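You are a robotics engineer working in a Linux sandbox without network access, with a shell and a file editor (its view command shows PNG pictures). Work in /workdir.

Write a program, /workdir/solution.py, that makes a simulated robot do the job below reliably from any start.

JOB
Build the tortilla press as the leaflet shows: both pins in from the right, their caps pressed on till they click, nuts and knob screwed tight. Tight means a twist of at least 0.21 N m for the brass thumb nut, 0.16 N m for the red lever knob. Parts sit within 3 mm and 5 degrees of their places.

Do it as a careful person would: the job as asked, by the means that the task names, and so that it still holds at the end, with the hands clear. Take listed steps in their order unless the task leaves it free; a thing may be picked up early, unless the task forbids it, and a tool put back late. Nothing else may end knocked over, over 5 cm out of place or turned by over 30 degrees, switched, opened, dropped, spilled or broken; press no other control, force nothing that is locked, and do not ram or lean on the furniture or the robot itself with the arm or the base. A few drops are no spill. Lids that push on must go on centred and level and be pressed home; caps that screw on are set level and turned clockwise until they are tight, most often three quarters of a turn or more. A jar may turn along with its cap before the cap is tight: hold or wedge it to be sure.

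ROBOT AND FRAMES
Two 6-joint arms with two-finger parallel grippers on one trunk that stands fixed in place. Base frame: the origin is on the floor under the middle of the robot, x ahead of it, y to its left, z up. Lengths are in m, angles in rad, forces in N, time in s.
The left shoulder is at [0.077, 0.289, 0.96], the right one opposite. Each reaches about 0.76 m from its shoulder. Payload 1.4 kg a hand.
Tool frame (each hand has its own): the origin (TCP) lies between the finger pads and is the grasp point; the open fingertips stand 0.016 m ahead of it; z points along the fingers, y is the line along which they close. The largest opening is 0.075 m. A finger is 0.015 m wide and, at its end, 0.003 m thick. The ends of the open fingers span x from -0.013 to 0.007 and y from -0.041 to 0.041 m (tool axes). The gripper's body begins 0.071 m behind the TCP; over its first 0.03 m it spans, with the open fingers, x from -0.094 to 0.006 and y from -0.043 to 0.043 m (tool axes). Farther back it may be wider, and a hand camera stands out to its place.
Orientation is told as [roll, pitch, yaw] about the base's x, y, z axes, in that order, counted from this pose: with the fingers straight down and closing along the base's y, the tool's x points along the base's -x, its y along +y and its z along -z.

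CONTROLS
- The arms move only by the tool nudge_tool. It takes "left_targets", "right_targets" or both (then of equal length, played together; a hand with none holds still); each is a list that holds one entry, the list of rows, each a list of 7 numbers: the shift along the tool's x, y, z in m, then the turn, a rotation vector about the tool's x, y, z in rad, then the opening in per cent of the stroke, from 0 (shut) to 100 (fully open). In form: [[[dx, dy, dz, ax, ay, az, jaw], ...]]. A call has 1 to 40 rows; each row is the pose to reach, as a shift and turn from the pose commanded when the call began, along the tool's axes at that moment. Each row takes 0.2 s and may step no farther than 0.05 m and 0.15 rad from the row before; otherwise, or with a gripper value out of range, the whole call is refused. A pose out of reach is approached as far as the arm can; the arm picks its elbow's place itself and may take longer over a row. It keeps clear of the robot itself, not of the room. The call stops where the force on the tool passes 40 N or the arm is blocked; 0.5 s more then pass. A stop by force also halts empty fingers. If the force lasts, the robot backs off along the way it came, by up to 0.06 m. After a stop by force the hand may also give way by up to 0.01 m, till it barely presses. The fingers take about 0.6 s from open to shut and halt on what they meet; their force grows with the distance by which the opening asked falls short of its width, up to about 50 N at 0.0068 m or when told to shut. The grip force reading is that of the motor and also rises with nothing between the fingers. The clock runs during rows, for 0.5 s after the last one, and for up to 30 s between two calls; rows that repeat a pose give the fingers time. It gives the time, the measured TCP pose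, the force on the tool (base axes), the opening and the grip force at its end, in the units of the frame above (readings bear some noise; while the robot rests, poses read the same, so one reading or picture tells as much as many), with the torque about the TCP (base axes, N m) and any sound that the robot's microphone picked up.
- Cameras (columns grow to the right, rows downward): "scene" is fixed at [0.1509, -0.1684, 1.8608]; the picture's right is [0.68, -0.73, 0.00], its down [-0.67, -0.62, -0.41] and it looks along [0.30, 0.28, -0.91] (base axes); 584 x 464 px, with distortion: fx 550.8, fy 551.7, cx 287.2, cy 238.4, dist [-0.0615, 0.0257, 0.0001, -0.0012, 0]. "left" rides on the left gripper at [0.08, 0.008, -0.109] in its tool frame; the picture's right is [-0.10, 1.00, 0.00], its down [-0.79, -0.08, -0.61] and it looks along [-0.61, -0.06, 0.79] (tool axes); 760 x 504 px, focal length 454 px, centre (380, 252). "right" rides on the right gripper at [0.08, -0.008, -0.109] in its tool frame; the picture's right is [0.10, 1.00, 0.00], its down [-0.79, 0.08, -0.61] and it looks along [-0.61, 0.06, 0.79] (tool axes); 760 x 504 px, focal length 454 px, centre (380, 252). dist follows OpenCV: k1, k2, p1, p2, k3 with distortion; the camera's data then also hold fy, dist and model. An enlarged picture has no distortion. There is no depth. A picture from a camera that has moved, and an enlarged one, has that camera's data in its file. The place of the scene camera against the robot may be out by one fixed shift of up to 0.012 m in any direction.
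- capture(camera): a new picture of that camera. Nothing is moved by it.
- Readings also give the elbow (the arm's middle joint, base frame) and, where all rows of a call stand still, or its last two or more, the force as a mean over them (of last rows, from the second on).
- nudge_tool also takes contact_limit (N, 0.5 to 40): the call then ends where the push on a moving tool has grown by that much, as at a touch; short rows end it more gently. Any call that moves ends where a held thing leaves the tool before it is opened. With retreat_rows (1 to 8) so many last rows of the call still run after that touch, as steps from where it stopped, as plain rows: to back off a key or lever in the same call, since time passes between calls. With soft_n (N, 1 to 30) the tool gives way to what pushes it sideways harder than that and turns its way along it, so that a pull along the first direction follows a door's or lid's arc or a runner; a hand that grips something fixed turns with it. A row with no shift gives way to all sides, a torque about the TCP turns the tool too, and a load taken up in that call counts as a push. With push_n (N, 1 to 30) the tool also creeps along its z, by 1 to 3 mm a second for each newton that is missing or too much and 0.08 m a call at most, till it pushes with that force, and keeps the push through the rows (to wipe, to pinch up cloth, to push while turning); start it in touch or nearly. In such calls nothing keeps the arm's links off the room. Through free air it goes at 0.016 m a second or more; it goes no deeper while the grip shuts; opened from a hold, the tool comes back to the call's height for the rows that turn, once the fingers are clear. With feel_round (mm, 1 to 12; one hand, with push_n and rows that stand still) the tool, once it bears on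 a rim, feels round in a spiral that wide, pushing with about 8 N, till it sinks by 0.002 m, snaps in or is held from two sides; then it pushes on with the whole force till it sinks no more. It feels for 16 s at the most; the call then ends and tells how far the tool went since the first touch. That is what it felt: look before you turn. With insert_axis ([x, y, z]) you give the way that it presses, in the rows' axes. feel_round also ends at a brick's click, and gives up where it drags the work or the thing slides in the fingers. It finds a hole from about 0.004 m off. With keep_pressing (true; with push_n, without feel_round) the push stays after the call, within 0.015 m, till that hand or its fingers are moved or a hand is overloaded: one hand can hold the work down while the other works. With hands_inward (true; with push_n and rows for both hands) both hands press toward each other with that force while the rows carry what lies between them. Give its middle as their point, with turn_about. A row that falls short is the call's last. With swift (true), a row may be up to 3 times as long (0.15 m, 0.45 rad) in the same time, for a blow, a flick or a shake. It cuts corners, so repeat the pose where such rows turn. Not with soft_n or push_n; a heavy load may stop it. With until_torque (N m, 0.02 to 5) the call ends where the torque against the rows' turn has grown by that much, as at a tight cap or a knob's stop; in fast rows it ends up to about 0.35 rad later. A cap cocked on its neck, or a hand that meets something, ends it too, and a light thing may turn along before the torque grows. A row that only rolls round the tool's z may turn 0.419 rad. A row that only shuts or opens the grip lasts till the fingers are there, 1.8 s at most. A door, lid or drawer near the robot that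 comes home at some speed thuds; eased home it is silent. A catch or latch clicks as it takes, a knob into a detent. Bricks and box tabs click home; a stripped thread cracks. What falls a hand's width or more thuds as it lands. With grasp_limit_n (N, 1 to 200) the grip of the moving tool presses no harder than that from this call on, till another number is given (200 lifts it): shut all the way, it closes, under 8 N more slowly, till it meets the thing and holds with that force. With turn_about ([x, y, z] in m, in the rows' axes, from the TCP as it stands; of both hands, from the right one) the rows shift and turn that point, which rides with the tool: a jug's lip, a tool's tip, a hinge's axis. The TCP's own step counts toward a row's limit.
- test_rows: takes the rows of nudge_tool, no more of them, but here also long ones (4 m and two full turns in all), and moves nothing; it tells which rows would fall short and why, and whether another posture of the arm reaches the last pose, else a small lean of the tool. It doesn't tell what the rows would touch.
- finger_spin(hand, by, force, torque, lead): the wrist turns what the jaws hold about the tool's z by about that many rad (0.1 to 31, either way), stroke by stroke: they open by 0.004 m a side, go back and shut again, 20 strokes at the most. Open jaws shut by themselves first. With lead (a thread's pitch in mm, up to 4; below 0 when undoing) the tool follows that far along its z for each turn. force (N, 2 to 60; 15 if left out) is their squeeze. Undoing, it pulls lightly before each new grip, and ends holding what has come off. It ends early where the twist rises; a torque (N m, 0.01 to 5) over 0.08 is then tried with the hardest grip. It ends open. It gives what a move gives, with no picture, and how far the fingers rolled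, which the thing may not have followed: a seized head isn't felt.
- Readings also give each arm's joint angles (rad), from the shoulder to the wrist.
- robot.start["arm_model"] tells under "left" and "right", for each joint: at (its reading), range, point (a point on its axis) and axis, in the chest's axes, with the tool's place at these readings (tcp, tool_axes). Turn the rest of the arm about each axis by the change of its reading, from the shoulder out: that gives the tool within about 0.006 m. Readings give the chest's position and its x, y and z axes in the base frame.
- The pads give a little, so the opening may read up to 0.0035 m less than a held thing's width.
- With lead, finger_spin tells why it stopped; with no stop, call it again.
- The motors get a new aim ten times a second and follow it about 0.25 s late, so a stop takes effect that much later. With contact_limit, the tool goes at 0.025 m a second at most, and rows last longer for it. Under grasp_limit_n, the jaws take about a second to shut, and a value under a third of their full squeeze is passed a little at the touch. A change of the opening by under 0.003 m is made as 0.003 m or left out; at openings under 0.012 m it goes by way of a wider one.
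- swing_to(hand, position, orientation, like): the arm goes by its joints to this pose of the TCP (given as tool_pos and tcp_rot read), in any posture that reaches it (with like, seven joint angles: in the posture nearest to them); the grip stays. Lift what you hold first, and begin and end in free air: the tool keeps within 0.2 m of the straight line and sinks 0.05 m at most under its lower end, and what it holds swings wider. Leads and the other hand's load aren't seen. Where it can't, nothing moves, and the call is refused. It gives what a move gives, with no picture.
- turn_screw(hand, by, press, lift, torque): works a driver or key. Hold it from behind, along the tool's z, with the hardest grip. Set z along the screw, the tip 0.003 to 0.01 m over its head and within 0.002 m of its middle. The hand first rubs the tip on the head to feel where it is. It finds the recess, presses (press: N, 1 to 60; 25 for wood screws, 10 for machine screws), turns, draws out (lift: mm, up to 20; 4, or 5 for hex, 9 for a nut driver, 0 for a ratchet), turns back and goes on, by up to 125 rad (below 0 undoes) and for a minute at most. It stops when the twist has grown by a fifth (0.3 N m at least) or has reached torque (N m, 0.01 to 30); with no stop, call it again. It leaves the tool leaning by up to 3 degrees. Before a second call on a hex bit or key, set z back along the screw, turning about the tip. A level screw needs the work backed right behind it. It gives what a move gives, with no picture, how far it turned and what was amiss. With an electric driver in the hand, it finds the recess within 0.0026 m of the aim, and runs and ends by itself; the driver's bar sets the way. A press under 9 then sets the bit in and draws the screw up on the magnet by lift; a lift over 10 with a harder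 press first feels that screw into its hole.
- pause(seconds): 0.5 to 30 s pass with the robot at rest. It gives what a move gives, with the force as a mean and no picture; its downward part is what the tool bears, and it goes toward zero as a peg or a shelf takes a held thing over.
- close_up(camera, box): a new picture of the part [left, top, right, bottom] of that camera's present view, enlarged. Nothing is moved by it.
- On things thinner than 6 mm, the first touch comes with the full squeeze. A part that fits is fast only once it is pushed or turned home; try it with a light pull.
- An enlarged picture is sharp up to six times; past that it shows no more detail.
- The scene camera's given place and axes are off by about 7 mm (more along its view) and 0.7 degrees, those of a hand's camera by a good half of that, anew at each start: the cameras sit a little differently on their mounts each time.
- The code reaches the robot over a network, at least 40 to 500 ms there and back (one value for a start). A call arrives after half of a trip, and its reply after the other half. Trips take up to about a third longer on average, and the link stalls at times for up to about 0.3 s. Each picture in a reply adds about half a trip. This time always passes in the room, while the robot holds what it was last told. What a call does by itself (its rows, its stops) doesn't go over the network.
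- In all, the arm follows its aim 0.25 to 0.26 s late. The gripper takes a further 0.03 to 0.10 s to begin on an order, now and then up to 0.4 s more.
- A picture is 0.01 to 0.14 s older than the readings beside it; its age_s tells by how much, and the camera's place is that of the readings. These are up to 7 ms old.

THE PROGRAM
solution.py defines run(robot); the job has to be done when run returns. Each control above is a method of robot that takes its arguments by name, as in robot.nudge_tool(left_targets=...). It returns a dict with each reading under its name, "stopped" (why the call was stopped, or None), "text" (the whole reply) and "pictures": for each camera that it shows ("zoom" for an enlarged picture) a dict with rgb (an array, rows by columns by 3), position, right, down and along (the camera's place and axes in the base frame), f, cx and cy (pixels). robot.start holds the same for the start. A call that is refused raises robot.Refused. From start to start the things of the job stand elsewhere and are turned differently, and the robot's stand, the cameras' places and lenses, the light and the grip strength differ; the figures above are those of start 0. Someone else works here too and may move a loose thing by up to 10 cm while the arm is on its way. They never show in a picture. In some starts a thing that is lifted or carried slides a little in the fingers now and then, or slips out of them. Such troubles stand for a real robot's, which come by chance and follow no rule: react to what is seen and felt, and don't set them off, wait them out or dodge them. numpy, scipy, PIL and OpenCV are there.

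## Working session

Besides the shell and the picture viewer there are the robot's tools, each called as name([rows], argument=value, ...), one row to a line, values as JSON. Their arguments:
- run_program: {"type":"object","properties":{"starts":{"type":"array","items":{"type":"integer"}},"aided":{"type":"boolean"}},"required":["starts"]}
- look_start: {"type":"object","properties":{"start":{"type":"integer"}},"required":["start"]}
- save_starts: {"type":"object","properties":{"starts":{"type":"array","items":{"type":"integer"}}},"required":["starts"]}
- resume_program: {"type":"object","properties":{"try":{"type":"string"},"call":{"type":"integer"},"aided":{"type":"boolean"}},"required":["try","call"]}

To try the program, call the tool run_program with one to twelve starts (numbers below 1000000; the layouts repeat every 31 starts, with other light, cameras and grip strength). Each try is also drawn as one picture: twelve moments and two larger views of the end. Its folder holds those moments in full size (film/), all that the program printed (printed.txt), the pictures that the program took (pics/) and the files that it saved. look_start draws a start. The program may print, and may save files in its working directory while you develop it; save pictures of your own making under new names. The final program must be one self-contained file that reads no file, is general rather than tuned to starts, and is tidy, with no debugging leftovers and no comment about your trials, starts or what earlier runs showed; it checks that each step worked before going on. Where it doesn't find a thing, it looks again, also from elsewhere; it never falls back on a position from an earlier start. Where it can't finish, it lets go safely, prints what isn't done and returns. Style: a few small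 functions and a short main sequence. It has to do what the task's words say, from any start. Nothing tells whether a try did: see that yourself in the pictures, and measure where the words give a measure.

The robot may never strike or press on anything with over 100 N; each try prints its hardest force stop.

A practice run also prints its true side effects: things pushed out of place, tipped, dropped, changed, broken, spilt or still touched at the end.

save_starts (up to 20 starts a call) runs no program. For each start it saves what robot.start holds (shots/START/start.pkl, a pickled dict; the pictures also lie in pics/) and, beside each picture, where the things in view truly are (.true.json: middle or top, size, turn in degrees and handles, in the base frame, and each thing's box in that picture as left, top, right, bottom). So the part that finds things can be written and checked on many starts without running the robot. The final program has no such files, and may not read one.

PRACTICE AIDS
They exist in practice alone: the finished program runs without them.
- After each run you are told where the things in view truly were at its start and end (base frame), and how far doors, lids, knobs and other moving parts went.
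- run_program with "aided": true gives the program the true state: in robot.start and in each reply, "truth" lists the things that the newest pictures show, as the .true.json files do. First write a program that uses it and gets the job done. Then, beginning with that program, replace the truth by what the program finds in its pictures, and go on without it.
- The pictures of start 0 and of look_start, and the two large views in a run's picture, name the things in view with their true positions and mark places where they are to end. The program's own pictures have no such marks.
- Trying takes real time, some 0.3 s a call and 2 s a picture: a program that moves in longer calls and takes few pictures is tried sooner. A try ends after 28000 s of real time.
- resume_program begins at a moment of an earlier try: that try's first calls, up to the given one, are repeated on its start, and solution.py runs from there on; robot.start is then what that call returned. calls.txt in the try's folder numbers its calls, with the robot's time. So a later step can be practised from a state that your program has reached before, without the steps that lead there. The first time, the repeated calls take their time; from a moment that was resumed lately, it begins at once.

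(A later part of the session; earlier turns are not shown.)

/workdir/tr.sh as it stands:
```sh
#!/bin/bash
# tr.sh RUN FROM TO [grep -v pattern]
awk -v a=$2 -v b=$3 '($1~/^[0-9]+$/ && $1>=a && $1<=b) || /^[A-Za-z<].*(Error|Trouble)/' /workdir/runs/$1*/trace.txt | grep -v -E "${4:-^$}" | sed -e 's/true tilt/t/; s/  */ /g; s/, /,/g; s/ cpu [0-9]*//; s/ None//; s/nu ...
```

```bash
cd /workdir; W=220 ./tr.sh 020 476 484 'see . (base|plate|block|long|fork|first cap)|NOT . (base|plate|block|long)|park|settled|watch|> stroke|< stroke'; W=220 ./tr.sh 020 502 510 'see . (base|plate|block|long|fork|first cap)|NOT . (base|plate|block|long)|park|settled|watch|> stroke|< stroke';  W=220 ./tr.sh 020 645 658 'see . (base|plate|block|long|fork|first cap)|NOT . (base|plate|block|long)|park|settled|watch|> stroke|< stroke'; grep "first nut n" runs/020*/trace.txt | awk '$1>440 && $1<520' | sed -e 's/  */ /g' | cut -c1-140;  grep "second nut n" runs/020*/trace.txt | awk '$1>600 && $1<700' | sed -e 's/  */ /g' | cut -c1-140
```

```text
 476 1027.3 . l 34 {'grasp_limit_n': 9.963503649635037} w27.6 g12.1 F[-2.29,0.04,-0.01] T[0.07,0.04,0.03] 
 477 1036.1 . l 34 {'grasp_limit_n': 9.963503649635037} w27.6 g11.8 F[-1.52,0.07,0.43] T[0.05,0.02,0.06] 
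 478 1044.8 . l 34 {'grasp_limit_n': 12.454379562043796} w27.4 g14.4 F[-1.63,0.23,0.34] T[-0.01,0.01,0.04] 
 479 1053.4 . l 34 {'grasp_limit_n': 15.567974452554745} w26.5 g13.0 F[-1.41,0.54,0.12] T[-0.04,0.06,-0.06] 
 480 1053.4 see l first nut n64 sh0.77 m0.71 [0.2 0.1 0.0] [-0.0 0.1 0.0] err[-8.3 4.0 0.7] t 0 yaw -59.0
 481 1062.4 . l 34 {'grasp_limit_n': 19.45996806569343} w26.9 g22.3 F[0.61,2.53,2.69] T[-0.05,-0.05,0.19] 
 482 1070.8 . l 34 {'grasp_limit_n': 24.32496008211679} w25.5 g21.3 F[3.43,2.22,5.85] T[-0.04,0.02,0.07] 
 483 1079.2 . l 34 {'grasp_limit_n': 30.406200102645986} w6.0 g17.5 F[5.88,3.96,15.69] T[0.0,-0.44,-0.17] 
 483 1079.2 < screw_on TROUBLE the fingers have lost the first nut
 483 1079.2 PRINT first nut: the fingers have lost the first nut
 483 1079.2 > free_hands seat of first nut
 483 1079.2 > let_go left base
 484 1080.5 . l 2 w0.0 g43.4 F[0.9,-0.7,1.9] T[0.05,-0.04,0.01] STOP stopped in row 2 (left hand): the held thing left the tool; the commanded pose is now the measured one stopped in row 2 (left hand): the held thing lef
 484 1080.5 < let_go TROUBLE the left arm was stopped
 484 1080.5 < free_hands TROUBLE the left arm was stopped
 484 1080.5 PRINT first nut: the left arm was stopped
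 484 1080.5 > free_hands seat of first nut
 484 1080.5 > let_go left base
 502 1121.4 . l 2 w43.9 g0.0 F[0.1,0.8,0.6] T[-0.01,0.0,0.02] 
 503 1122.9 . l 4 {'grasp_limit_n': 9.963503649635037} w27.6 g7.7 F[0.57,1.03,2.05] T[-0.06,0.09,0.1] 
 503 1122.9 < regrasp left offset [0.2 0.0 0.2] turn [ 0.1 -0.1 0.0]
 504 1128.6 . l 22 {'grasp_limit_n': 9.963503649635037} w25.8 g6.0 F[4.0,2.59,7.45] T[-0.04,0.04,0.06] 
 505 1128.6 see l first nut n79 sh0.77 m0.73 [ 0.1 0.1 -0.0] [-0.0 0.0 0.0] err[-8.7 3.9 0.5] t 0 yaw -122.0
 506 1137.8 . l 34 {'grasp_limit_n': 12.454379562043796} w24.6 g8.3 F[4.28,2.71,9.11] T[-0.03,0.01,0.03] 
 507 1146.4 . l 34 {'grasp_limit_n': 15.567974452554745} w25.3 g12.1 F[-0.19,8.64,12.25] T[-0.17,-1.41,1.85] 
 508 1155.0 . l 34 {'grasp_limit_n': 15.567974452554745} w26.0 g17.0 F[0.41,8.84,10.08] T[-0.4,-0.83,1.56] 
 508 1155.0 > let_go left
 509 1156.3 . l 3 w26.0 g17.2 F[-4.1,2.8,3.6] T[-0.25,-1.1,0.41] 
 510 1157.8 . l 4 {'grasp_limit_n': 200} w43.0 g0.0 F[-1.67,0.85,0.58] T[0.03,0.0,0.03] 
 645 1483.1 see l second nut n72 sh0.77 m0.70 [-0.4 -0.8 -0.1] [ 0.1 -0.0 -0.0] err[-5.2 3.8 3.6] t 0 yaw -51.0
 646 1493.5 . l 40 {'grasp_limit_n': 9.963503649635037} w25.5 g11.3 F[-2.0,-4.0,5.6] T[0.0,0.06,0.02] 
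 647 1496.0 . l 9 {'grasp_limit_n': 9.963503649635037} w25.5 g10.3 F[-6.37,-2.13,9.43] T[0.03,0.03,0.06] 
 648 1505.9 . l 40 {'grasp_limit_n': 9.963503649635037} w25.5 g10.2 F[-4.0,-3.2,6.0] T[-0.04,-0.08,0.05] 
 649 1508.3 . l 9 {'grasp_limit_n': 9.963503649635037} w25.5 g10.4 F[-6.34,-1.76,8.62] T[0.01,-0.01,0.06] 
 650 1518.3 . l 40 {'grasp_limit_n': 9.963503649635037} w25.5 g10.6 F[-1.7,-3.3,5.0] T[-0.02,-0.09,0.03] 
 651 1520.8 . l 9 {'grasp_limit_n': 9.963503649635037} w25.5 g11.3 F[-6.79,-0.44,7.07] T[-0.07,-0.08,0.05] 
 652 1530.6 . l 40 {'grasp_limit_n': 9.963503649635037} w26.0 g6.6 F[-3.8,-5.0,4.7] T[0.04,0.0,0.14] 
 653 1533.1 . l 9 {'grasp_limit_n': 9.963503649635037} w26.9 g11.1 F[-5.65,-1.49,6.59] T[-0.07,0.02,0.2] 
 654 1533.1 see l second nut n77 sh0.74 m0.69 [-0.4 -0.8 0.0] [ 0.1 0.0 -0.0] err[-5.2 3.9 2.9] t 0 yaw -125.0
 655 1543.6 . l 40 {'grasp_limit_n': 12.454379562043796} w27.4 g12.5 F[-2.4,-3.6,3.8] T[0.0,0.06,0.22] 
 656 1546.1 . l 9 {'grasp_limit_n': 12.454379562043796} w27.4 g10.8 F[-1.01,-1.66,0.93] T[0.02,0.01,0.2] 
 657 1555.8 . l 40 {'grasp_limit_n': 15.567974452554745} w0.0 g42.6 F[0.6,-0.1,1.1] T[0.0,-0.02,-0.01] STOP stopped in row 34 (left hand): the held thing left the tool; the commanded pose is now the measured one stopped 
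 657 1555.8 < screw_on TROUBLE the left arm was stopped
 657 1555.8 PRINT second nut: the left arm was stopped
 657 1555.8 > free_hands seat of second nut
 657 1555.8 > let_go left base
 658 1556.9 . l 2 w0.0 g42.9 F[-0.7,0.5,0.4] T[0.0,-0.01,-0.01] 
 442 832.4 see l first nut n84 sh0.74 m0.72 [-0.4 -0.1 0.6] [ 0.1 -0.8 -0.0] err[-8.7 4.1 2.2] true tilt 0 yaw -68.0
 444 834.1 see l first nut n87 sh0.75 m0.61 [ 0.4 -0.2 -0.2] [-0.4 0.1 -0.0] err[-8.6 4.0 2.2] true tilt 0 yaw -68.0
 450 845.1 see l first nut n63 sh0.77 m0.62 [ 0.1 0.4 -0.3] [-0.1 0.0 0.0] err[-8.7 4.7 1.6] true tilt 0 yaw -146.0
 455 880.0 see l first nut n64 sh0.76 m0.69 [ 0.1 0.3 -0.3] [-0.1 0.0 -0.0] err[-8.6 4.7 1.2] true tilt 0 yaw -136.0
 460 914.5 see l first nut n66 sh0.75 m0.70 [-0.0 0.2 -0.2] [-0.1 0.0 0.0] err[-8.5 4.7 0.8] true tilt 0 yaw -124.0
 465 948.8 see l first nut n63 sh0.77 m0.72 [ 0.0 0.2 -0.2] [-0.1 0.0 -0.0] err[-8.5 4.7 0.5] true tilt 0 yaw -101.0
 470 983.6 see l first nut n64 sh0.77 m0.69 [ 0.1 0.2 -0.1] [-0.0 0.0 0.0] err[-8.5 3.8 1.1] true tilt 0 yaw -92.0
 475 1018.2 see l first nut n66 sh0.78 m0.74 [0.1 0.2 0.1] [-0.0 0.0 0.0] err[-8.4 3.8 0.9] true tilt 0 yaw -80.0
 480 1053.4 see l first nut n64 sh0.77 m0.71 [0.2 0.1 0.0] [-0.0 0.1 0.0] err[-8.3 4.0 0.7] true tilt 0 yaw -59.0
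 494 1105.5 see l first nut n95 sh0.77 m0.67 [ 0.5 -0.0 0.4] [0.1 0.0 0.0] err[-8.2 4.0 0.6] true tilt 0 yaw -122.0
 496 1111.8 see l first nut n91 sh0.76 m0.58 [-0.1 0.3 -0.3] [ 0.0 -0.1 -0.0] err[-8.3 4.0 0.6] true tilt 0 yaw -122.0
 498 1117.2 see l first nut n83 sh0.75 m0.65 [0.1 0.2 0.2] [-0.0 -0.0 0.0] err[-8.4 4.2 0.7] true tilt 0 yaw -122.0
 500 1118.8 see l first nut n87 sh0.76 m0.60 [-0.0 0.1 -0.1] [-0.0 -0.0 0.0] err[-8.5 4.1 0.8] true tilt 0 yaw -122.0
 505 1128.6 see l first nut n79 sh0.77 m0.73 [ 0.1 0.1 -0.0] [-0.0 0.0 0.0] err[-8.7 3.9 0.5] true tilt 0 yaw -122.0
 513 1163.7 see l first nut n95 sh0.74 m0.64 [0.1 0.1 0.3] [-0.0 -0.1 0.0] err[-9.7 4.8 0.6] true tilt 0 yaw -127.0
 515 1170.3 see l first nut n91 sh0.78 m0.68 [0.1 0.0 0.0] [ 0.0 -0.0 -0.0] err[-9.7 4.9 0.7] true tilt 0 yaw -127.0
 601 1293.7 see r second nut n82 sh0.76 m0.58 [0.3 0.4 0.0] [ 0.8 -0.4 0.0] err[-4.4 4.2 1.6] true tilt 0 yaw -107.0
 608 1316.8 see l second nut n83 sh0.75 m0.67 [ 0.1 -1.2 0.9] [-0.6 -1.0 -0.0] err[-6.4 4.9 2.3] true tilt 0 yaw -107.0
 612 1320.6 see l second nut n89 sh0.73 m0.67 [-0.3 0.5 0.9] [-0.1 0.1 -0.0] err[-6.2 5.2 3.3] true tilt 0 yaw -107.0
 618 1333.2 see l second nut n64 sh0.75 m0.67 [-0.9 -1.2 -0.3] [ 0.2 -0.2 0.0] err[-5.3 4.0 3.0] true tilt 0 yaw 129.0
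 627 1383.6 see l second nut n70 sh0.75 m0.71 [-0.4 -0.8 -0.2] [ 0.1 -0.1 -0.0] err[-5.2 3.8 3.2] true tilt 0 yaw -50.0
 636 1433.4 see l second nut n71 sh0.77 m0.72 [-0.9 -0.9 -0.6] [ 0.1 -0.1 -0.0] err[-5.1 4.1 3.3] true tilt 0 yaw 129.0
 645 1483.1 see l second nut n72 sh0.77 m0.70 [-0.4 -0.8 -0.1] [ 0.1 -0.0 -0.0] err[-5.2 3.8 3.6] true tilt 0 yaw -51.0
 654 1533.1 see l second nut n77 sh0.74 m0.69 [-0.4 -0.8 0.0] [ 0.1 0.0 -0.0] err[-5.2 3.9 2.9] true tilt 0 yaw -125.0
 667 1579.5 see l second nut n90 sh0.76 m0.62 [-0.3 -0.2 -0.6] [-0.0 0.0 -0.0] err[-5.1 3.7 2.2] true tilt 0 yaw -125.0
 669 1587.9 see l second nut n105 sh0.74 m0.60 [ 0.1 -1.2 -0.8] [0.2 0.0 0.0] err[-5.6 3.9 1.3] true tilt 0 yaw -125.0
 671 1594.3 see l second nut n83 sh0.72 m0.74 [-0.2 -0.1 -0.1] [ 0.0 -0.1 0.0] err[-5.7 4.1 1.2] true tilt 0 yaw -125.0
 673 1596.0 see l second nut n87 sh0.74 m0.73 [-0.2 -0.0 0.1] [0.0 0.0 0.0] err[-5.7 4.2 1.2] true tilt 0 yaw -125.0
 687 1631.8 see l second nut n104 sh0.73 m0.64 [ 0.3 -0.2 0.2] [0.1 0.1 0.0] err[-5.8 4.1 1.2] true tilt 0 yaw -135.0
 689 1639.1 see l second nut n85 sh0.72 m0.61 [ 0.0 0.2 -0.4] [-0.0 -0.0 0.0] err[-5.7 4.1 1.0] true tilt 0 yaw -135.0
 691 1645.5 see l second nut n84 sh0.74 m0.71 [-0.1 -0.1 0.1] [-0.0 -0.0 -0.0] err[-5.8 4.2 1.1] true tilt 0 yaw -135.0
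 693 1647.2 see l second nut n87 sh0.75 m0.72 [-0.1 -0.0 0.1] [0.0 0.0 0.0] err[-5.8 4.2 1.1] true tilt 0 yaw -135.0
 697 1657.6 see l second nut n86 sh0.76 m0.73 [-0.2 -0.4 0.5] [ 0.1 -0.1 0.0] err[-5.7 4.0 0.9] true tilt 0 yaw -139.0
```

View /workdir/runs/020_start4/film.png

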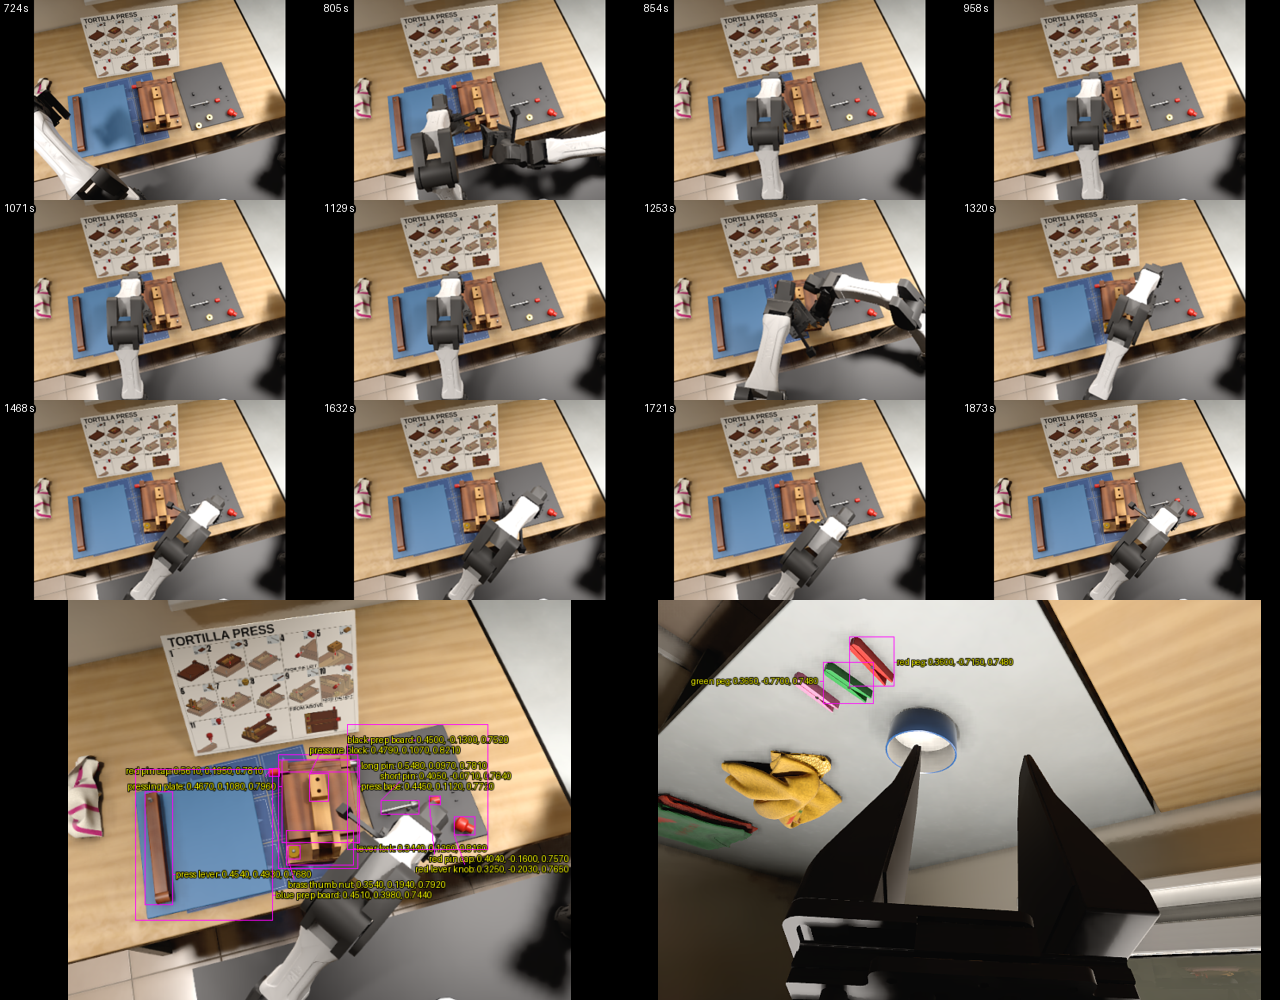

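```bash
cd /workdir; wc -l src/*.py; ls runs | tail -8
```

```text
  101 src/a_geom.py
   67 src/b_kin.py
  144 src/c_shape.py
   90 src/d_parts.py
  247 src/e_view.py
  208 src/f_arm.py
  170 src/g_plan.py
  119 src/h_cell.py
  127 src/i_find.py
  196 src/j_hand.py
  234 src/k_join.py
   74 src/l_main.py
 1777 total
013_start4
014_start4
015_start4
016_start4
017_start4
018_start4
019_start4
020_start4
```

```bash
cd /workdir; cat src/a_geom.py src/b_kin.py src/c_shape.py src/d_parts.py
```

```text
"""Builds the tortilla press with two soft arms, guided by the cameras on their hands.

Models of the parts are fitted to the edges in each picture. One Kalman filter holds the poses of the
parts together with the errors of the arms and cameras. Grasps, regrasps and paths are planned on it.
"""
from contextlib import suppress
from functools import cache
from itertools import product

import cv2
import numpy as np
from scipy.linalg import block_diag
from scipy.spatial import ConvexHull
from scipy.spatial.transform import Rotation

X, Y, Z = np.eye(3)
MM, DEG = .001, np.pi / 180
BOTH = (-1, 1)
TABLE, BOARD, PITCH = .74, .748, .00125
RANDOM = np.random.default_rng(0)


class Trouble(Exception):
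    """A step did not work out."""


# ---------------------------------------------------------------- poses

def norm(v):
    return np.linalg.norm(v, axis=-1)


def dot(a, b):
    return (a * b).sum(-1, keepdims=True)


def unit(v):
    return v / np.maximum(norm(v), 1e-12)[..., None]


def wrap(angle):
    return (angle + np.pi) % (2 * np.pi) - np.pi


def pose(shift=(0, 0, 0), turn=(0, 0, 0)):
    T = np.eye(4)
    T[:3, :3] = cv2.Rodrigues(np.array(turn, float))[0]
    T[:3, 3] = shift
    return T


def frame(origin, y, z):
    """The pose at origin with this z axis and, as nearly as may be, this y axis."""
    z = unit(np.array(z, float))
    x = unit(np.cross(y, z))
    T = np.tile(np.eye(4), x.shape[:-1] + (1, 1))
    T[..., :3, :] = np.stack(np.broadcast_arrays(x, np.cross(z, x), z, origin), axis=-1)
    return T


def spin(axis, angles, about=(0, 0, 0)):
    """The turn about an axis through a point, for each of the angles."""
    K = np.zeros((4, 4))
    K[:3] = np.c_[np.cross(np.eye(3), axis), np.cross(about, axis)]
    angles = np.asarray(angles)[..., None, None]
    return np.eye(4) + np.sin(angles) * K + (1 - np.cos(angles)) * (K @ K)


def inv(T):
    return np.linalg.inv(T)


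def place(T, points):
    points = np.asarray(points)
    return points @ T[..., :3, :3].swapaxes(-1, -2) + (T[..., None, :3, 3] if points.ndim > 1 else T[..., :3, 3])


def twist(T):
    return np.r_[T[:3, 3], Rotation.from_matrix(T[:3, :3]).as_rotvec()]


def nudged(T, change):
    return T @ pose(change[:3], change[3:])


def line(A, B, steps):
    return np.array([nudged(A, twist(inv(A) @ B) * k / steps) for k in range(1, steps + 1)])


def adjoint(T):
    R = T[:3, :3]
    return np.block([[R, np.cross(np.eye(3), T[:3, 3]) @ R], [0 * R, R]])


def spread(shift, turn):
    """The covariance of a pose, from standard deviations in mm and degrees."""
    return np.diag(np.r_[np.broadcast_to(shift, 3) * MM, np.broadcast_to(turn, 3) * DEG] ** 2)


DOWN = frame([0, 0, 0], Y, -Z)


# ---------------------------------------------------------------- arm kinematics
# Joint angles count from the posture with the upper arm upright and the tool straight down.

SHOULDER = {"left": np.array([.06, .3, .96]), "right": np.array([.06, -.3, .96])}
MOUNT = {"left": pose([.08, .008, -.109], [-.49679, -.54725, 1.60224]),
         "right": pose([.08, -.008, -.109], [-.53427, -.48408, 1.41584])}
POINTS = np.array([[0, 0, 0], [.02, 0, 0], [.02, 0, .264], [.265, 0, .324], [.265, 0, .25], [.265, 0, .2147]])
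AXES = np.array([Z, Y, Y, Y, X, Z])
LIMITS = np.array([[-2.5, 2.5], [-1.536, 2.059], [-1.08, 1.483], [-3.107, -.035], [-1.536, 1.536], [-2.059, 2.059]])
TOOL = pose([.221, 0, .0837]) @ DOWN
WRIST = place(inv(TOOL), POINTS[4])
MASSES = [0, 1.2, .9, .45, .4, .7]
CENTRES = np.array([[0, 0, 0], [.02, 0, .13], [.14, 0, .31], [.28, 0, .29], [.265, 0, .24], [.265, 0, .17]])
STIFFNESS = np.array([370, 370, 370, 14, 14, 13.])
FRICTION = np.array([.7, 1.5, 1, 5, 3.5, 3.5]) * 1e-3


def links(side, q):
    """The motion of each of the six links away from the rest posture."""
    chain = [pose(SHOULDER[side])]
    for j in range(6):
        chain.append(chain[-1] @ spin(AXES[j], q[..., j], POINTS[j]))
    return chain[1:]


def tool_pose(side, q):
    return links(side, q)[5] @ TOOL


def joint_twists(side, q):
    """For each joint, how it moves the tool: shift at the base's origin, then turn."""
    chain = links(side, q)
    axes = np.stack([T[..., :3, :3] @ axis for T, axis in zip(chain, AXES)], axis=-2)
    points = np.stack([place(T, point) for T, point in zip(chain, POINTS)], axis=-2)
    return np.concatenate([np.cross(points, axes), axes], axis=-1)


def wrench(point, force):
    return np.concatenate(np.broadcast_arrays(force, np.cross(point, force)), axis=-1)


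def own_torques(side, q):
    """The torque that the arm's own weight puts on each joint."""
    weights = [wrench(place(T, c), -9.81 * m * Z) for T, c, m in zip(links(side, q), CENTRES, MASSES)]
    return (joint_twists(side, q) * np.cumsum(weights[::-1], axis=0)[::-1]).sum(1)


def joints_for(side, T):
    """The elbow-up joint angles for tool poses; those out of reach give a stretched elbow."""
    x, y, z = np.moveaxis(place(T, WRIST) - SHOULDER[side], -1, 0)
    q1 = np.arctan2(y, x)
    R = spin(Z, -q1) @ T @ DOWN
    pitch = np.arctan2(R[..., 0, 2], R[..., 2, 2])
    r, h = np.hypot(x, y) - .02 + .074 * np.sin(pitch), z + .074 * np.cos(pitch)
    upper, fore = .264, np.hypot(.245, .06)
    bend = np.arccos(np.clip((r * r + h * h - upper ** 2 - fore ** 2) / (2 * upper * fore), -1, 1))
    q2 = np.arctan2(r, h) - np.arctan2(fore * np.sin(bend), upper + fore * np.cos(bend))
    q3 = bend - np.arctan2(.245, .06)
    q5, q6 = -np.arcsin(np.clip(R[..., 1, 2], -1, 1)), np.arctan2(R[..., 1, 0], R[..., 1, 1])
    return np.stack([q1, q2, q3, wrap(pitch - q2 - q3), q5, q6], axis=-1)


def room(q):
    """How far the joints stay from the nearest limit."""
    return np.minimum(q - LIMITS[:, 0], LIMITS[:, 1] - q).min(-1)


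# ---------------------------------------------------------------- shapes, their outlines and what they hide

class Shape:
    """Boxes (low, high, bevel), rods (axis, end, lengths, radii, bevel), other convex solids (corners),
    rims of holes or drawn rings (axis, middle, radius, facing) and plain edges (from, to), all in mm."""

    def __init__(self, boxes=(), rods=(), hulls=(), rings=(), edges=(), grain=8):
        solids = [list(product(*zip(low, high))) for low, high, _ in boxes]
        solids += [rod_corners(*rod[:4]) for rod in rods] + list(hulls)
        solids = [ConvexHull(np.array(corners) * MM) for corners in solids]
        self.solids = [solid.points for solid in solids]
        self.planes = [np.unique(solid.equations.round(7), axis=0) for solid in solids]
        self.slack = [(.3 * part[-1] + .3) * MM for part in (*boxes, *rods)] + [-MM] * len(hulls)
        self.corners = np.concatenate(self.solids + [np.array(ends) * MM for ends in edges])
        self.middle = (self.corners.min(0) + self.corners.max(0)) / 2
        self.radius = norm(self.corners - self.middle).max()
        self.skin = np.concatenate([surface(solid, grain * MM) for solid in solids] or [self.corners])
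        rows = [row for box in boxes for row in box_edges(*box)] + [row for rod in rods for row in rod_edges(*rod)]
        rows += [circle(k, middle, r, [facing, 0], [facing, 0]) for k, middle, r, facing in rings]
        rows += [flank(*np.array(ends), 0, 0, 1) for ends in edges]
        if rows:
            self.at, self.along, self.n1, self.n2, self.bevel, self.flank = map(np.concatenate, zip(*rows))
            self.weight = np.concatenate([np.full(len(row[0]), len(row[0]) ** -.7) for row in rows])

    def outline(self, eye):
        """Points, directions and weights of the edges that show to the eye; short edges tell the most."""
        view = unit(eye - self.at)
        faces = (dot(self.n1, view) > .04).astype(int) + (dot(self.n2, view) > .04)
        across, out = unit(np.cross(self.along, view)), unit(self.n1 + self.n2)
        way = np.where(faces == 2, out, across * np.sign(dot(across, out)))
        keep = (faces == 1) | (faces == 2) & (abs(dot(self.n1, self.n2) - .75) > .249)
        toward, (slope, rest) = np.cross(across, self.along), np.split(self.n1[:, :2], 2, axis=1)
        share = -slope * dot(self.along, view) / (dot(toward, view) + 1e-9)
        rim = slope * self.along + share * toward + np.sqrt(abs(rest ** 2 - share ** 2)) * self.flank * across
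        keep = np.where(self.flank, abs(share) < rest, keep)[:, 0]
        at, along = self.at + np.where(self.flank, rim, way) * self.bevel, np.where(self.flank, np.cross(rim, view), self.along)
        return at[keep], along[keep], self.weight[keep]

    def hides(self, points, eye):
        """Which of the points lie behind this shape."""
        hidden = np.zeros(len(points), bool)
        for planes, slack in zip(self.planes, self.slack):
            a = planes[:, :3] @ points.T + planes[:, 3:] + slack
            b = planes[:, :3] @ eye[:, None] + planes[:, 3:] + slack
            t = a / (a - b + 1e-12)
            hidden |= np.where(a > b, t, 0).max(0, initial=0) < np.where(a < b, t, 1).min(0, initial=1)
        return hidden

    def distance(self, points):
        """About how far each point lies outside the shape."""
        return np.min([(planes[:, :3] @ points.T + planes[:, 3:]).max(0) for planes in self.planes], axis=0)


def surface(solid, step):
    points = []
    for corners in solid.points[solid.simplices]:
        n = int(norm(corners - np.roll(corners, 1, 0)).max() / step * 1.5) + 1
        shares = np.array([(i, j, n - i - j) for i in range(n + 1) for j in range(n + 1 - i)]) / n
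        points.append(shares @ corners)
    points = np.concatenate([solid.points, *points])
    return points[np.unique(np.round(points / step), axis=0, return_index=True)[1]]


def rod_corners(k, end, lengths, radii):
    profile = np.outer(np.r_[0, lengths], np.eye(3)[k]) + np.outer(radii, np.eye(3)[k - 1])
    return place(spin(np.eye(3)[k], np.arange(16) * np.pi / 8), profile).reshape(-1, 3) + end


def stations(low, high, step=3):
    n = max(3, round((high - low) / step))
    return low + (np.arange(n) + .5) * (high - low) / n


def edge_row(at, along, n1, n2, bevel, side=0):
    """Points on the axis of an edge's rounding, and the faces that meet there."""
    vectors = [np.broadcast_to(v, at.shape) for v in (along, n1, n2)]
    return [at * MM, *vectors, np.ones((len(at), 1)) * bevel * MM, np.full((len(at), 1), side)]


def flank(a, b, first, last, side):
    """One side of the outline of a cone between two points, with its first and last radius."""
    slope, rest = normal = unit(np.array([first - last, norm(b - a)]))
    shares = stations(0, norm(b - a) / rest, 1.5)[:, None] * rest / norm(b - a)
    radii = (first + (last - first) * shares) / rest
    return edge_row(a + (b - a) * shares - unit(b - a) * slope * radii, unit(b - a), [*normal, 0], X, radii, side)


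def box_edges(low, high, bevel):
    ends = np.array([low, high], float) + [[bevel], [-bevel]]
    for k, a, b in np.ndindex(3, 2, 2):
        along, u, v = np.roll(np.eye(3), -k, axis=0)
        at = np.outer(stations(*ends[:, k]), along) + ends[a] * u + ends[b] * v
        yield edge_row(at, along, u * (2 * a - 1), v * (2 * b - 1), bevel)


def circle(k, middle, r, first, second, bevel=0):
    """A round edge between two faces, whose normals are given along the axis and away from it."""
    axis, u, v = np.roll(np.eye(3), -k, axis=0)
    angles = stations(0, 2 * np.pi, min(3 / r, .2))
    radial = np.outer(np.cos(angles), u) + np.outer(np.sin(angles), v)
    n1, n2 = (along * axis + away * radial for along, away in (first, second))
    return edge_row(middle + radial * r - (n1 + n2) / (1 + dot(n1, n2)) * bevel, np.cross(axis, radial), n1, n2, bevel)


def rod_edges(k, end, lengths, radii, bevel):
    lengths, radii = np.broadcast_arrays(np.r_[0, lengths], radii)
    middles = end + np.outer(lengths, np.eye(3)[k])
    normals = unit(np.r_[[[-1, 0]], np.c_[-np.diff(radii), np.diff(lengths)], [[1, 0]]])
    return ([circle(k, *corner, bevel) for corner in zip(middles, radii, normals, normals[1:])]
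            + [flank(*cone, side) for cone in zip(middles, middles[1:], radii, radii[1:]) for side in BOTH])


def finger(s):
    tip, waist, root = ([(6.5, 0, z), (6.5, s * thick, z), (front, 0, z), (front, s * thick / 2, z)]
                        for z, front, thick in ((15, -5.5, 1.9), (-13.5, -30, 6.5), (-52, -65, 22)))
    shape = Shape(hulls=[tip + waist, waist + root, list(product((-96, 7), (0, s * 22), (-72, -52)))], grain=6)
    shape.skin = shape.skin[RANDOM.random(len(shape.skin)) < .035 / norm(shape.skin - TIP * Z + 1e-9) - .1]
    return shape


def finger_edges(s):
    back = [(6.36, s * 1.89, 13), (6.52, s * 6.46, -13.46), (6.88, s * 22.13, -51.69)]
    return Shape(edges=[back[:2], back[1:], [(-6.12, s * -.85, 13.07), (-51.03, s * 1.78, -36.92)]])


TIP = .015
FINGER, FINGER_EDGES = ({s: make(s) for s in BOTH} for make in (finger, finger_edges))
PALM = Shape([((-96, -48, -90), (7, 48, -71), 0)], [(2, (-44, 0, -200), 112, 31, 0)], grain=18)
LENS = Shape([((64, -24, -126), (96, 24, -93), 0)], grain=14,
             hulls=[[*product((-20,), (-12, 12), (-175, -135)), *product((80,), (-18, 18), (-130, -108))]])
LIMBS = {1: Shape(rods=[(2, (20, 0, -30), 335, 48, 0)], grain=35),
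         2: Shape(hulls=[[*rod_corners(0, (-20, 0, 264), 40, 46), *rod_corners(0, (265, 0, 324), 40, 42)]], grain=35),
         3: Shape([((230, -42, 215), (305, 42, 360), 0)], grain=30)}


def hand_solids(T, width):
    return [(LENS, T), (PALM, T)] + [(FINGER[s], T @ pose(s * width / 2 * Y)) for s in BOTH]


def arm_solids(side, q, width):
    chain = links(side, q)
    return hand_solids(chain[5] @ TOOL, width) + [(shape, chain[j]) for j, shape in LIMBS.items()]


# ---------------------------------------------------------------- the parts
# Sizes in mm. Each part goes into its place along its own -z; on the press, x points to the hinge, y to the left.

class Kind:
    def __init__(self, shape, paint, mass=0., sites=(), rests=(np.eye(4),), entry=0, lead=(0, 0, 0), turns=1,
                 two_ways=False, torque=0.):
        """A site is a point to grip, the axis to close along, the width there and an extra cost. The entry is how far from its
        place the part first meets its mate, and the lead where. It looks the same in so many turns about z."""
        self.shape, self.paint, self.mass, self.rests = shape, np.array(paint), mass, rests
        self.entry, self.lead, self.is_round = entry * MM, np.array(lead) * MM, turns == ROUND
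        self.two_ways, self.torque = two_ways, torque
        self.likes = spin(Z, np.arange(turns) * 2 * np.pi / turns)
        cloud = RANDOM.uniform(shape.corners.min(0), shape.corners.max(0), (6000, 3))
        inside = cloud[shape.distance(cloud) < 0]
        self.centre = inside.mean(0) * [not self.is_round, not self.is_round, 1]
        self.core = inside[shape.distance(inside) < -.0015][:40]
        self.grasps = [grasp for site in sites for grasp in grasps_at(self, *site)]


class Grasp:
    def __init__(self, tool, width, cost):
        self.tool, self.width, self.cost = tool, width, cost
        self.opening = min(width + .016, .075)


def grasps_at(kind, point, axis, width, cost=0):
    """Tool poses in the part's frame, for each lean of the fingers and each depth of their bite."""
    site = frame(np.array(point) * MM, axis, Z)
    patch = place(site, list(product(np.linspace(-.012, .012, 9) * (not kind.is_round), [0], np.linspace(-.012, .012, 25))))
    patch = patch[kind.shape.distance(patch + axis * (width / 2 - 2) * MM) < 0]
    for lean, flip, bite in product(range(15, 150, 15) if kind.is_round else range(-60, 75, 15), (0, np.pi), (0, 4, 7, 11, 15)):
        tool = site @ spin(Y, lean * DEG) @ spin(Z, flip) @ DOWN @ pose((bite * MM - TIP) * Z)
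        x, _, z = place(inv(tool), patch).T
        touch = np.mean((z < TIP - MM) & (x < .0055) & (x > .9 * (z - TIP) - .0045))
        hand = np.concatenate([place(T, shape.skin) for shape, T in hand_solids(tool, (width + 8) * MM)])
        if touch > .12 and kind.shape.distance(hand).min() > .0015:
            yield Grasp(tool, width * MM, cost + .12 / touch + 1.5 * np.exp(-bite / 4) + 4 * norm(site[:2, 3] - kind.centre[:2]))


def lying(height, tilt=90):
    return pose([0, 0, height * MM], Y * tilt * DEG)


def pin(length, mass, site):
    shape = Shape(rods=[(2, (0, 0, 0), 15.8, 9.3, .6), (2, (0, 0, -length), (4, length + 1), (2.3, 3.9, 3.9), 0)])
    return Kind(shape, STEEL, mass, [site], [lying(9.3, 90 - 5.4 / length / DEG)],
                length, (0, 0, -length), ROUND, True)


ROUND = 24
DARK, LIGHT, STEEL, RED, BRASS = (.55, .42), (.47, .8), (.1, .12), (1.35, .18), (.35, 1.4)
BASE = Kind(Shape(
    [((-132, -85, 0), (111.8, 85, 30.3), 2), ((107.4, -63, 29), (114.9, 63, 41.8), .5),
     ((83.2, 62, 29), (114.9, 85, 54), .5), ((83.2, -85, 29), (114.9, -62, 54), .5)],
    [(2, (-110, 68 * s, 29), 34.5, 3.9, 0) for s in BOTH],
    rings=[(1, (95, y * s, 42.1), 4.6, out * s) for s in BOTH for y, out in ((85, 1), (62, -1))]
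    + [(2, (-110, 68 * s, 64.2), 3, 1) for s in BOTH] + [(2, (0, 0, 30.3), 70, 1)]), DARK)
PLATE = Kind(Shape(
    [((-79.5, -80, 0), (80.1, 80, 22), 1.5), ((-75.1, -20, 19), (65.4, 20, 39.8), 1.5),
     ((77, -61.1, 2.7), (88, 61.1, 20.7), .3)],
    [(1, (95, -61.1, 12.1), 122.2, 11.5, .3)] + [(2, (x, 0, 39), 12.2, 3.85, 0) for x in (12.1, 40.1)],
    rings=[(1, (95, 61.1 * s, 12.1), 4.4, s) for s in BOTH] + [(2, (x, 0, 52.2), 2.8, 1) for x in (12.1, 40.1)]),
    DARK, .45, [((8, 0, 31), Y, 40), ((26.1, 0, 47), X, 35.7, 5)], entry=23, lead=(95, 0, 0))
BLOCK = Kind(Shape([((-27, -18, 0), (27, 18, 21.7), .5)], rings=[(2, (14 * s, 0, 21.7), 4.7, 1) for s in BOTH]),
             LIGHT, .03, [((0, 0, 11), Y, 36), ((0, 0, 11), X, 54)], entry=12.4, turns=2)
FORK = Kind(Shape(
    [((-20, -85, 0), (20, 85, 12), .5), ((4.7, -17, 11), (17.8, 17, 61.8), .5),
     ((-17.8, 15.8, 11), (17.8, 30, 93.2), .5), ((-17.8, -30, 11), (17.8, -15.8, 93.2), .5)],
    rings=[(1, (0, y * s, 75.5), 4.6, out * s) for s in BOTH for y, out in ((30, 1), (15.8, -1))]
    + [(2, (0, 68 * s, 12), 4.7, 1) for s in BOTH]),
    LIGHT, .12, [((0, 0, 80), Y, 60)] + [((0, 23 * s, 80), X, 35.6) for s in BOTH], entry=34, two_ways=True)
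LEVER = Kind(Shape(
    [((7.8, -14.8, -12.1), (249.6, 14.8, 12.1), 1.5)],
    [(1, (0, -14.8, 0), 29.6, 12.9, .3), (2, (228.7, 0, 11), 14.5, 3.9, 0)],
    rings=[(1, (0, 14.8 * s, 0), 4.5, s) for s in BOTH] + [(2, (228.7, 0, 26.2), 3, 1)]),
    DARK, .12, [((x, 0, 0), Y, 29.6) for x in (120, 85, 155)], [pose(Z * .0125)], entry=31, two_ways=True)
LONG_PIN, SHORT_PIN = pin(184.7, .1, ((0, 0, -60), Y, 7.8)), pin(74.5, .06, ((0, 0, 8), Y, 18.6))
CAP = Kind(Shape(rods=[(2, (0, 0, 0), (19.1, 22.1), (9, 9, 5.9), 0)], rings=[(2, (0, 0, 0), 4.2, -1)]),
           RED, .005, [((0, 0, 11), Y, 18)], [lying(9), np.eye(4)], entry=14.6, turns=ROUND, two_ways=True)
NUT = Kind(Shape(rods=[(2, (0, 0, 0), 9, 8.9, .3), (2, (0, 0, 8), 12.2, 13.8, .3)],
                 rings=[(2, (0, 0, 20.2), 4.2, 1), (2, (0, 0, 0), 4.2, -1)]),
           BRASS, .05, [((0, 0, 14), Y, 27.4)], [np.eye(4), lying(13.4), lying(20.2, 180)], entry=22, turns=ROUND, torque=.21)
KNOB = Kind(Shape(rods=[(2, (0, 0, 0), 17, 10, .3), (2, (0, 0, 15), (6, 20, 26), (10, 17, 17, 11), 0)],
                  rings=[(2, (0, 0, 0), 4.2, -1)]),
            RED, .03, [((0, 0, 27), Y, 34)], [lying(18.8, 95), np.eye(4)], entry=14, turns=ROUND, torque=.16)

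HEAD_GRASPS = SHORT_PIN.grasps
CRADLES = {kind: Shape(rods=[(2, (0, 0, z - 5), 10, 9, 0) for z in at])
           for kind, at in ((LONG_PIN, (-12, -160)), (SHORT_PIN, (-12, -55)), (CAP, (10,)))}
```

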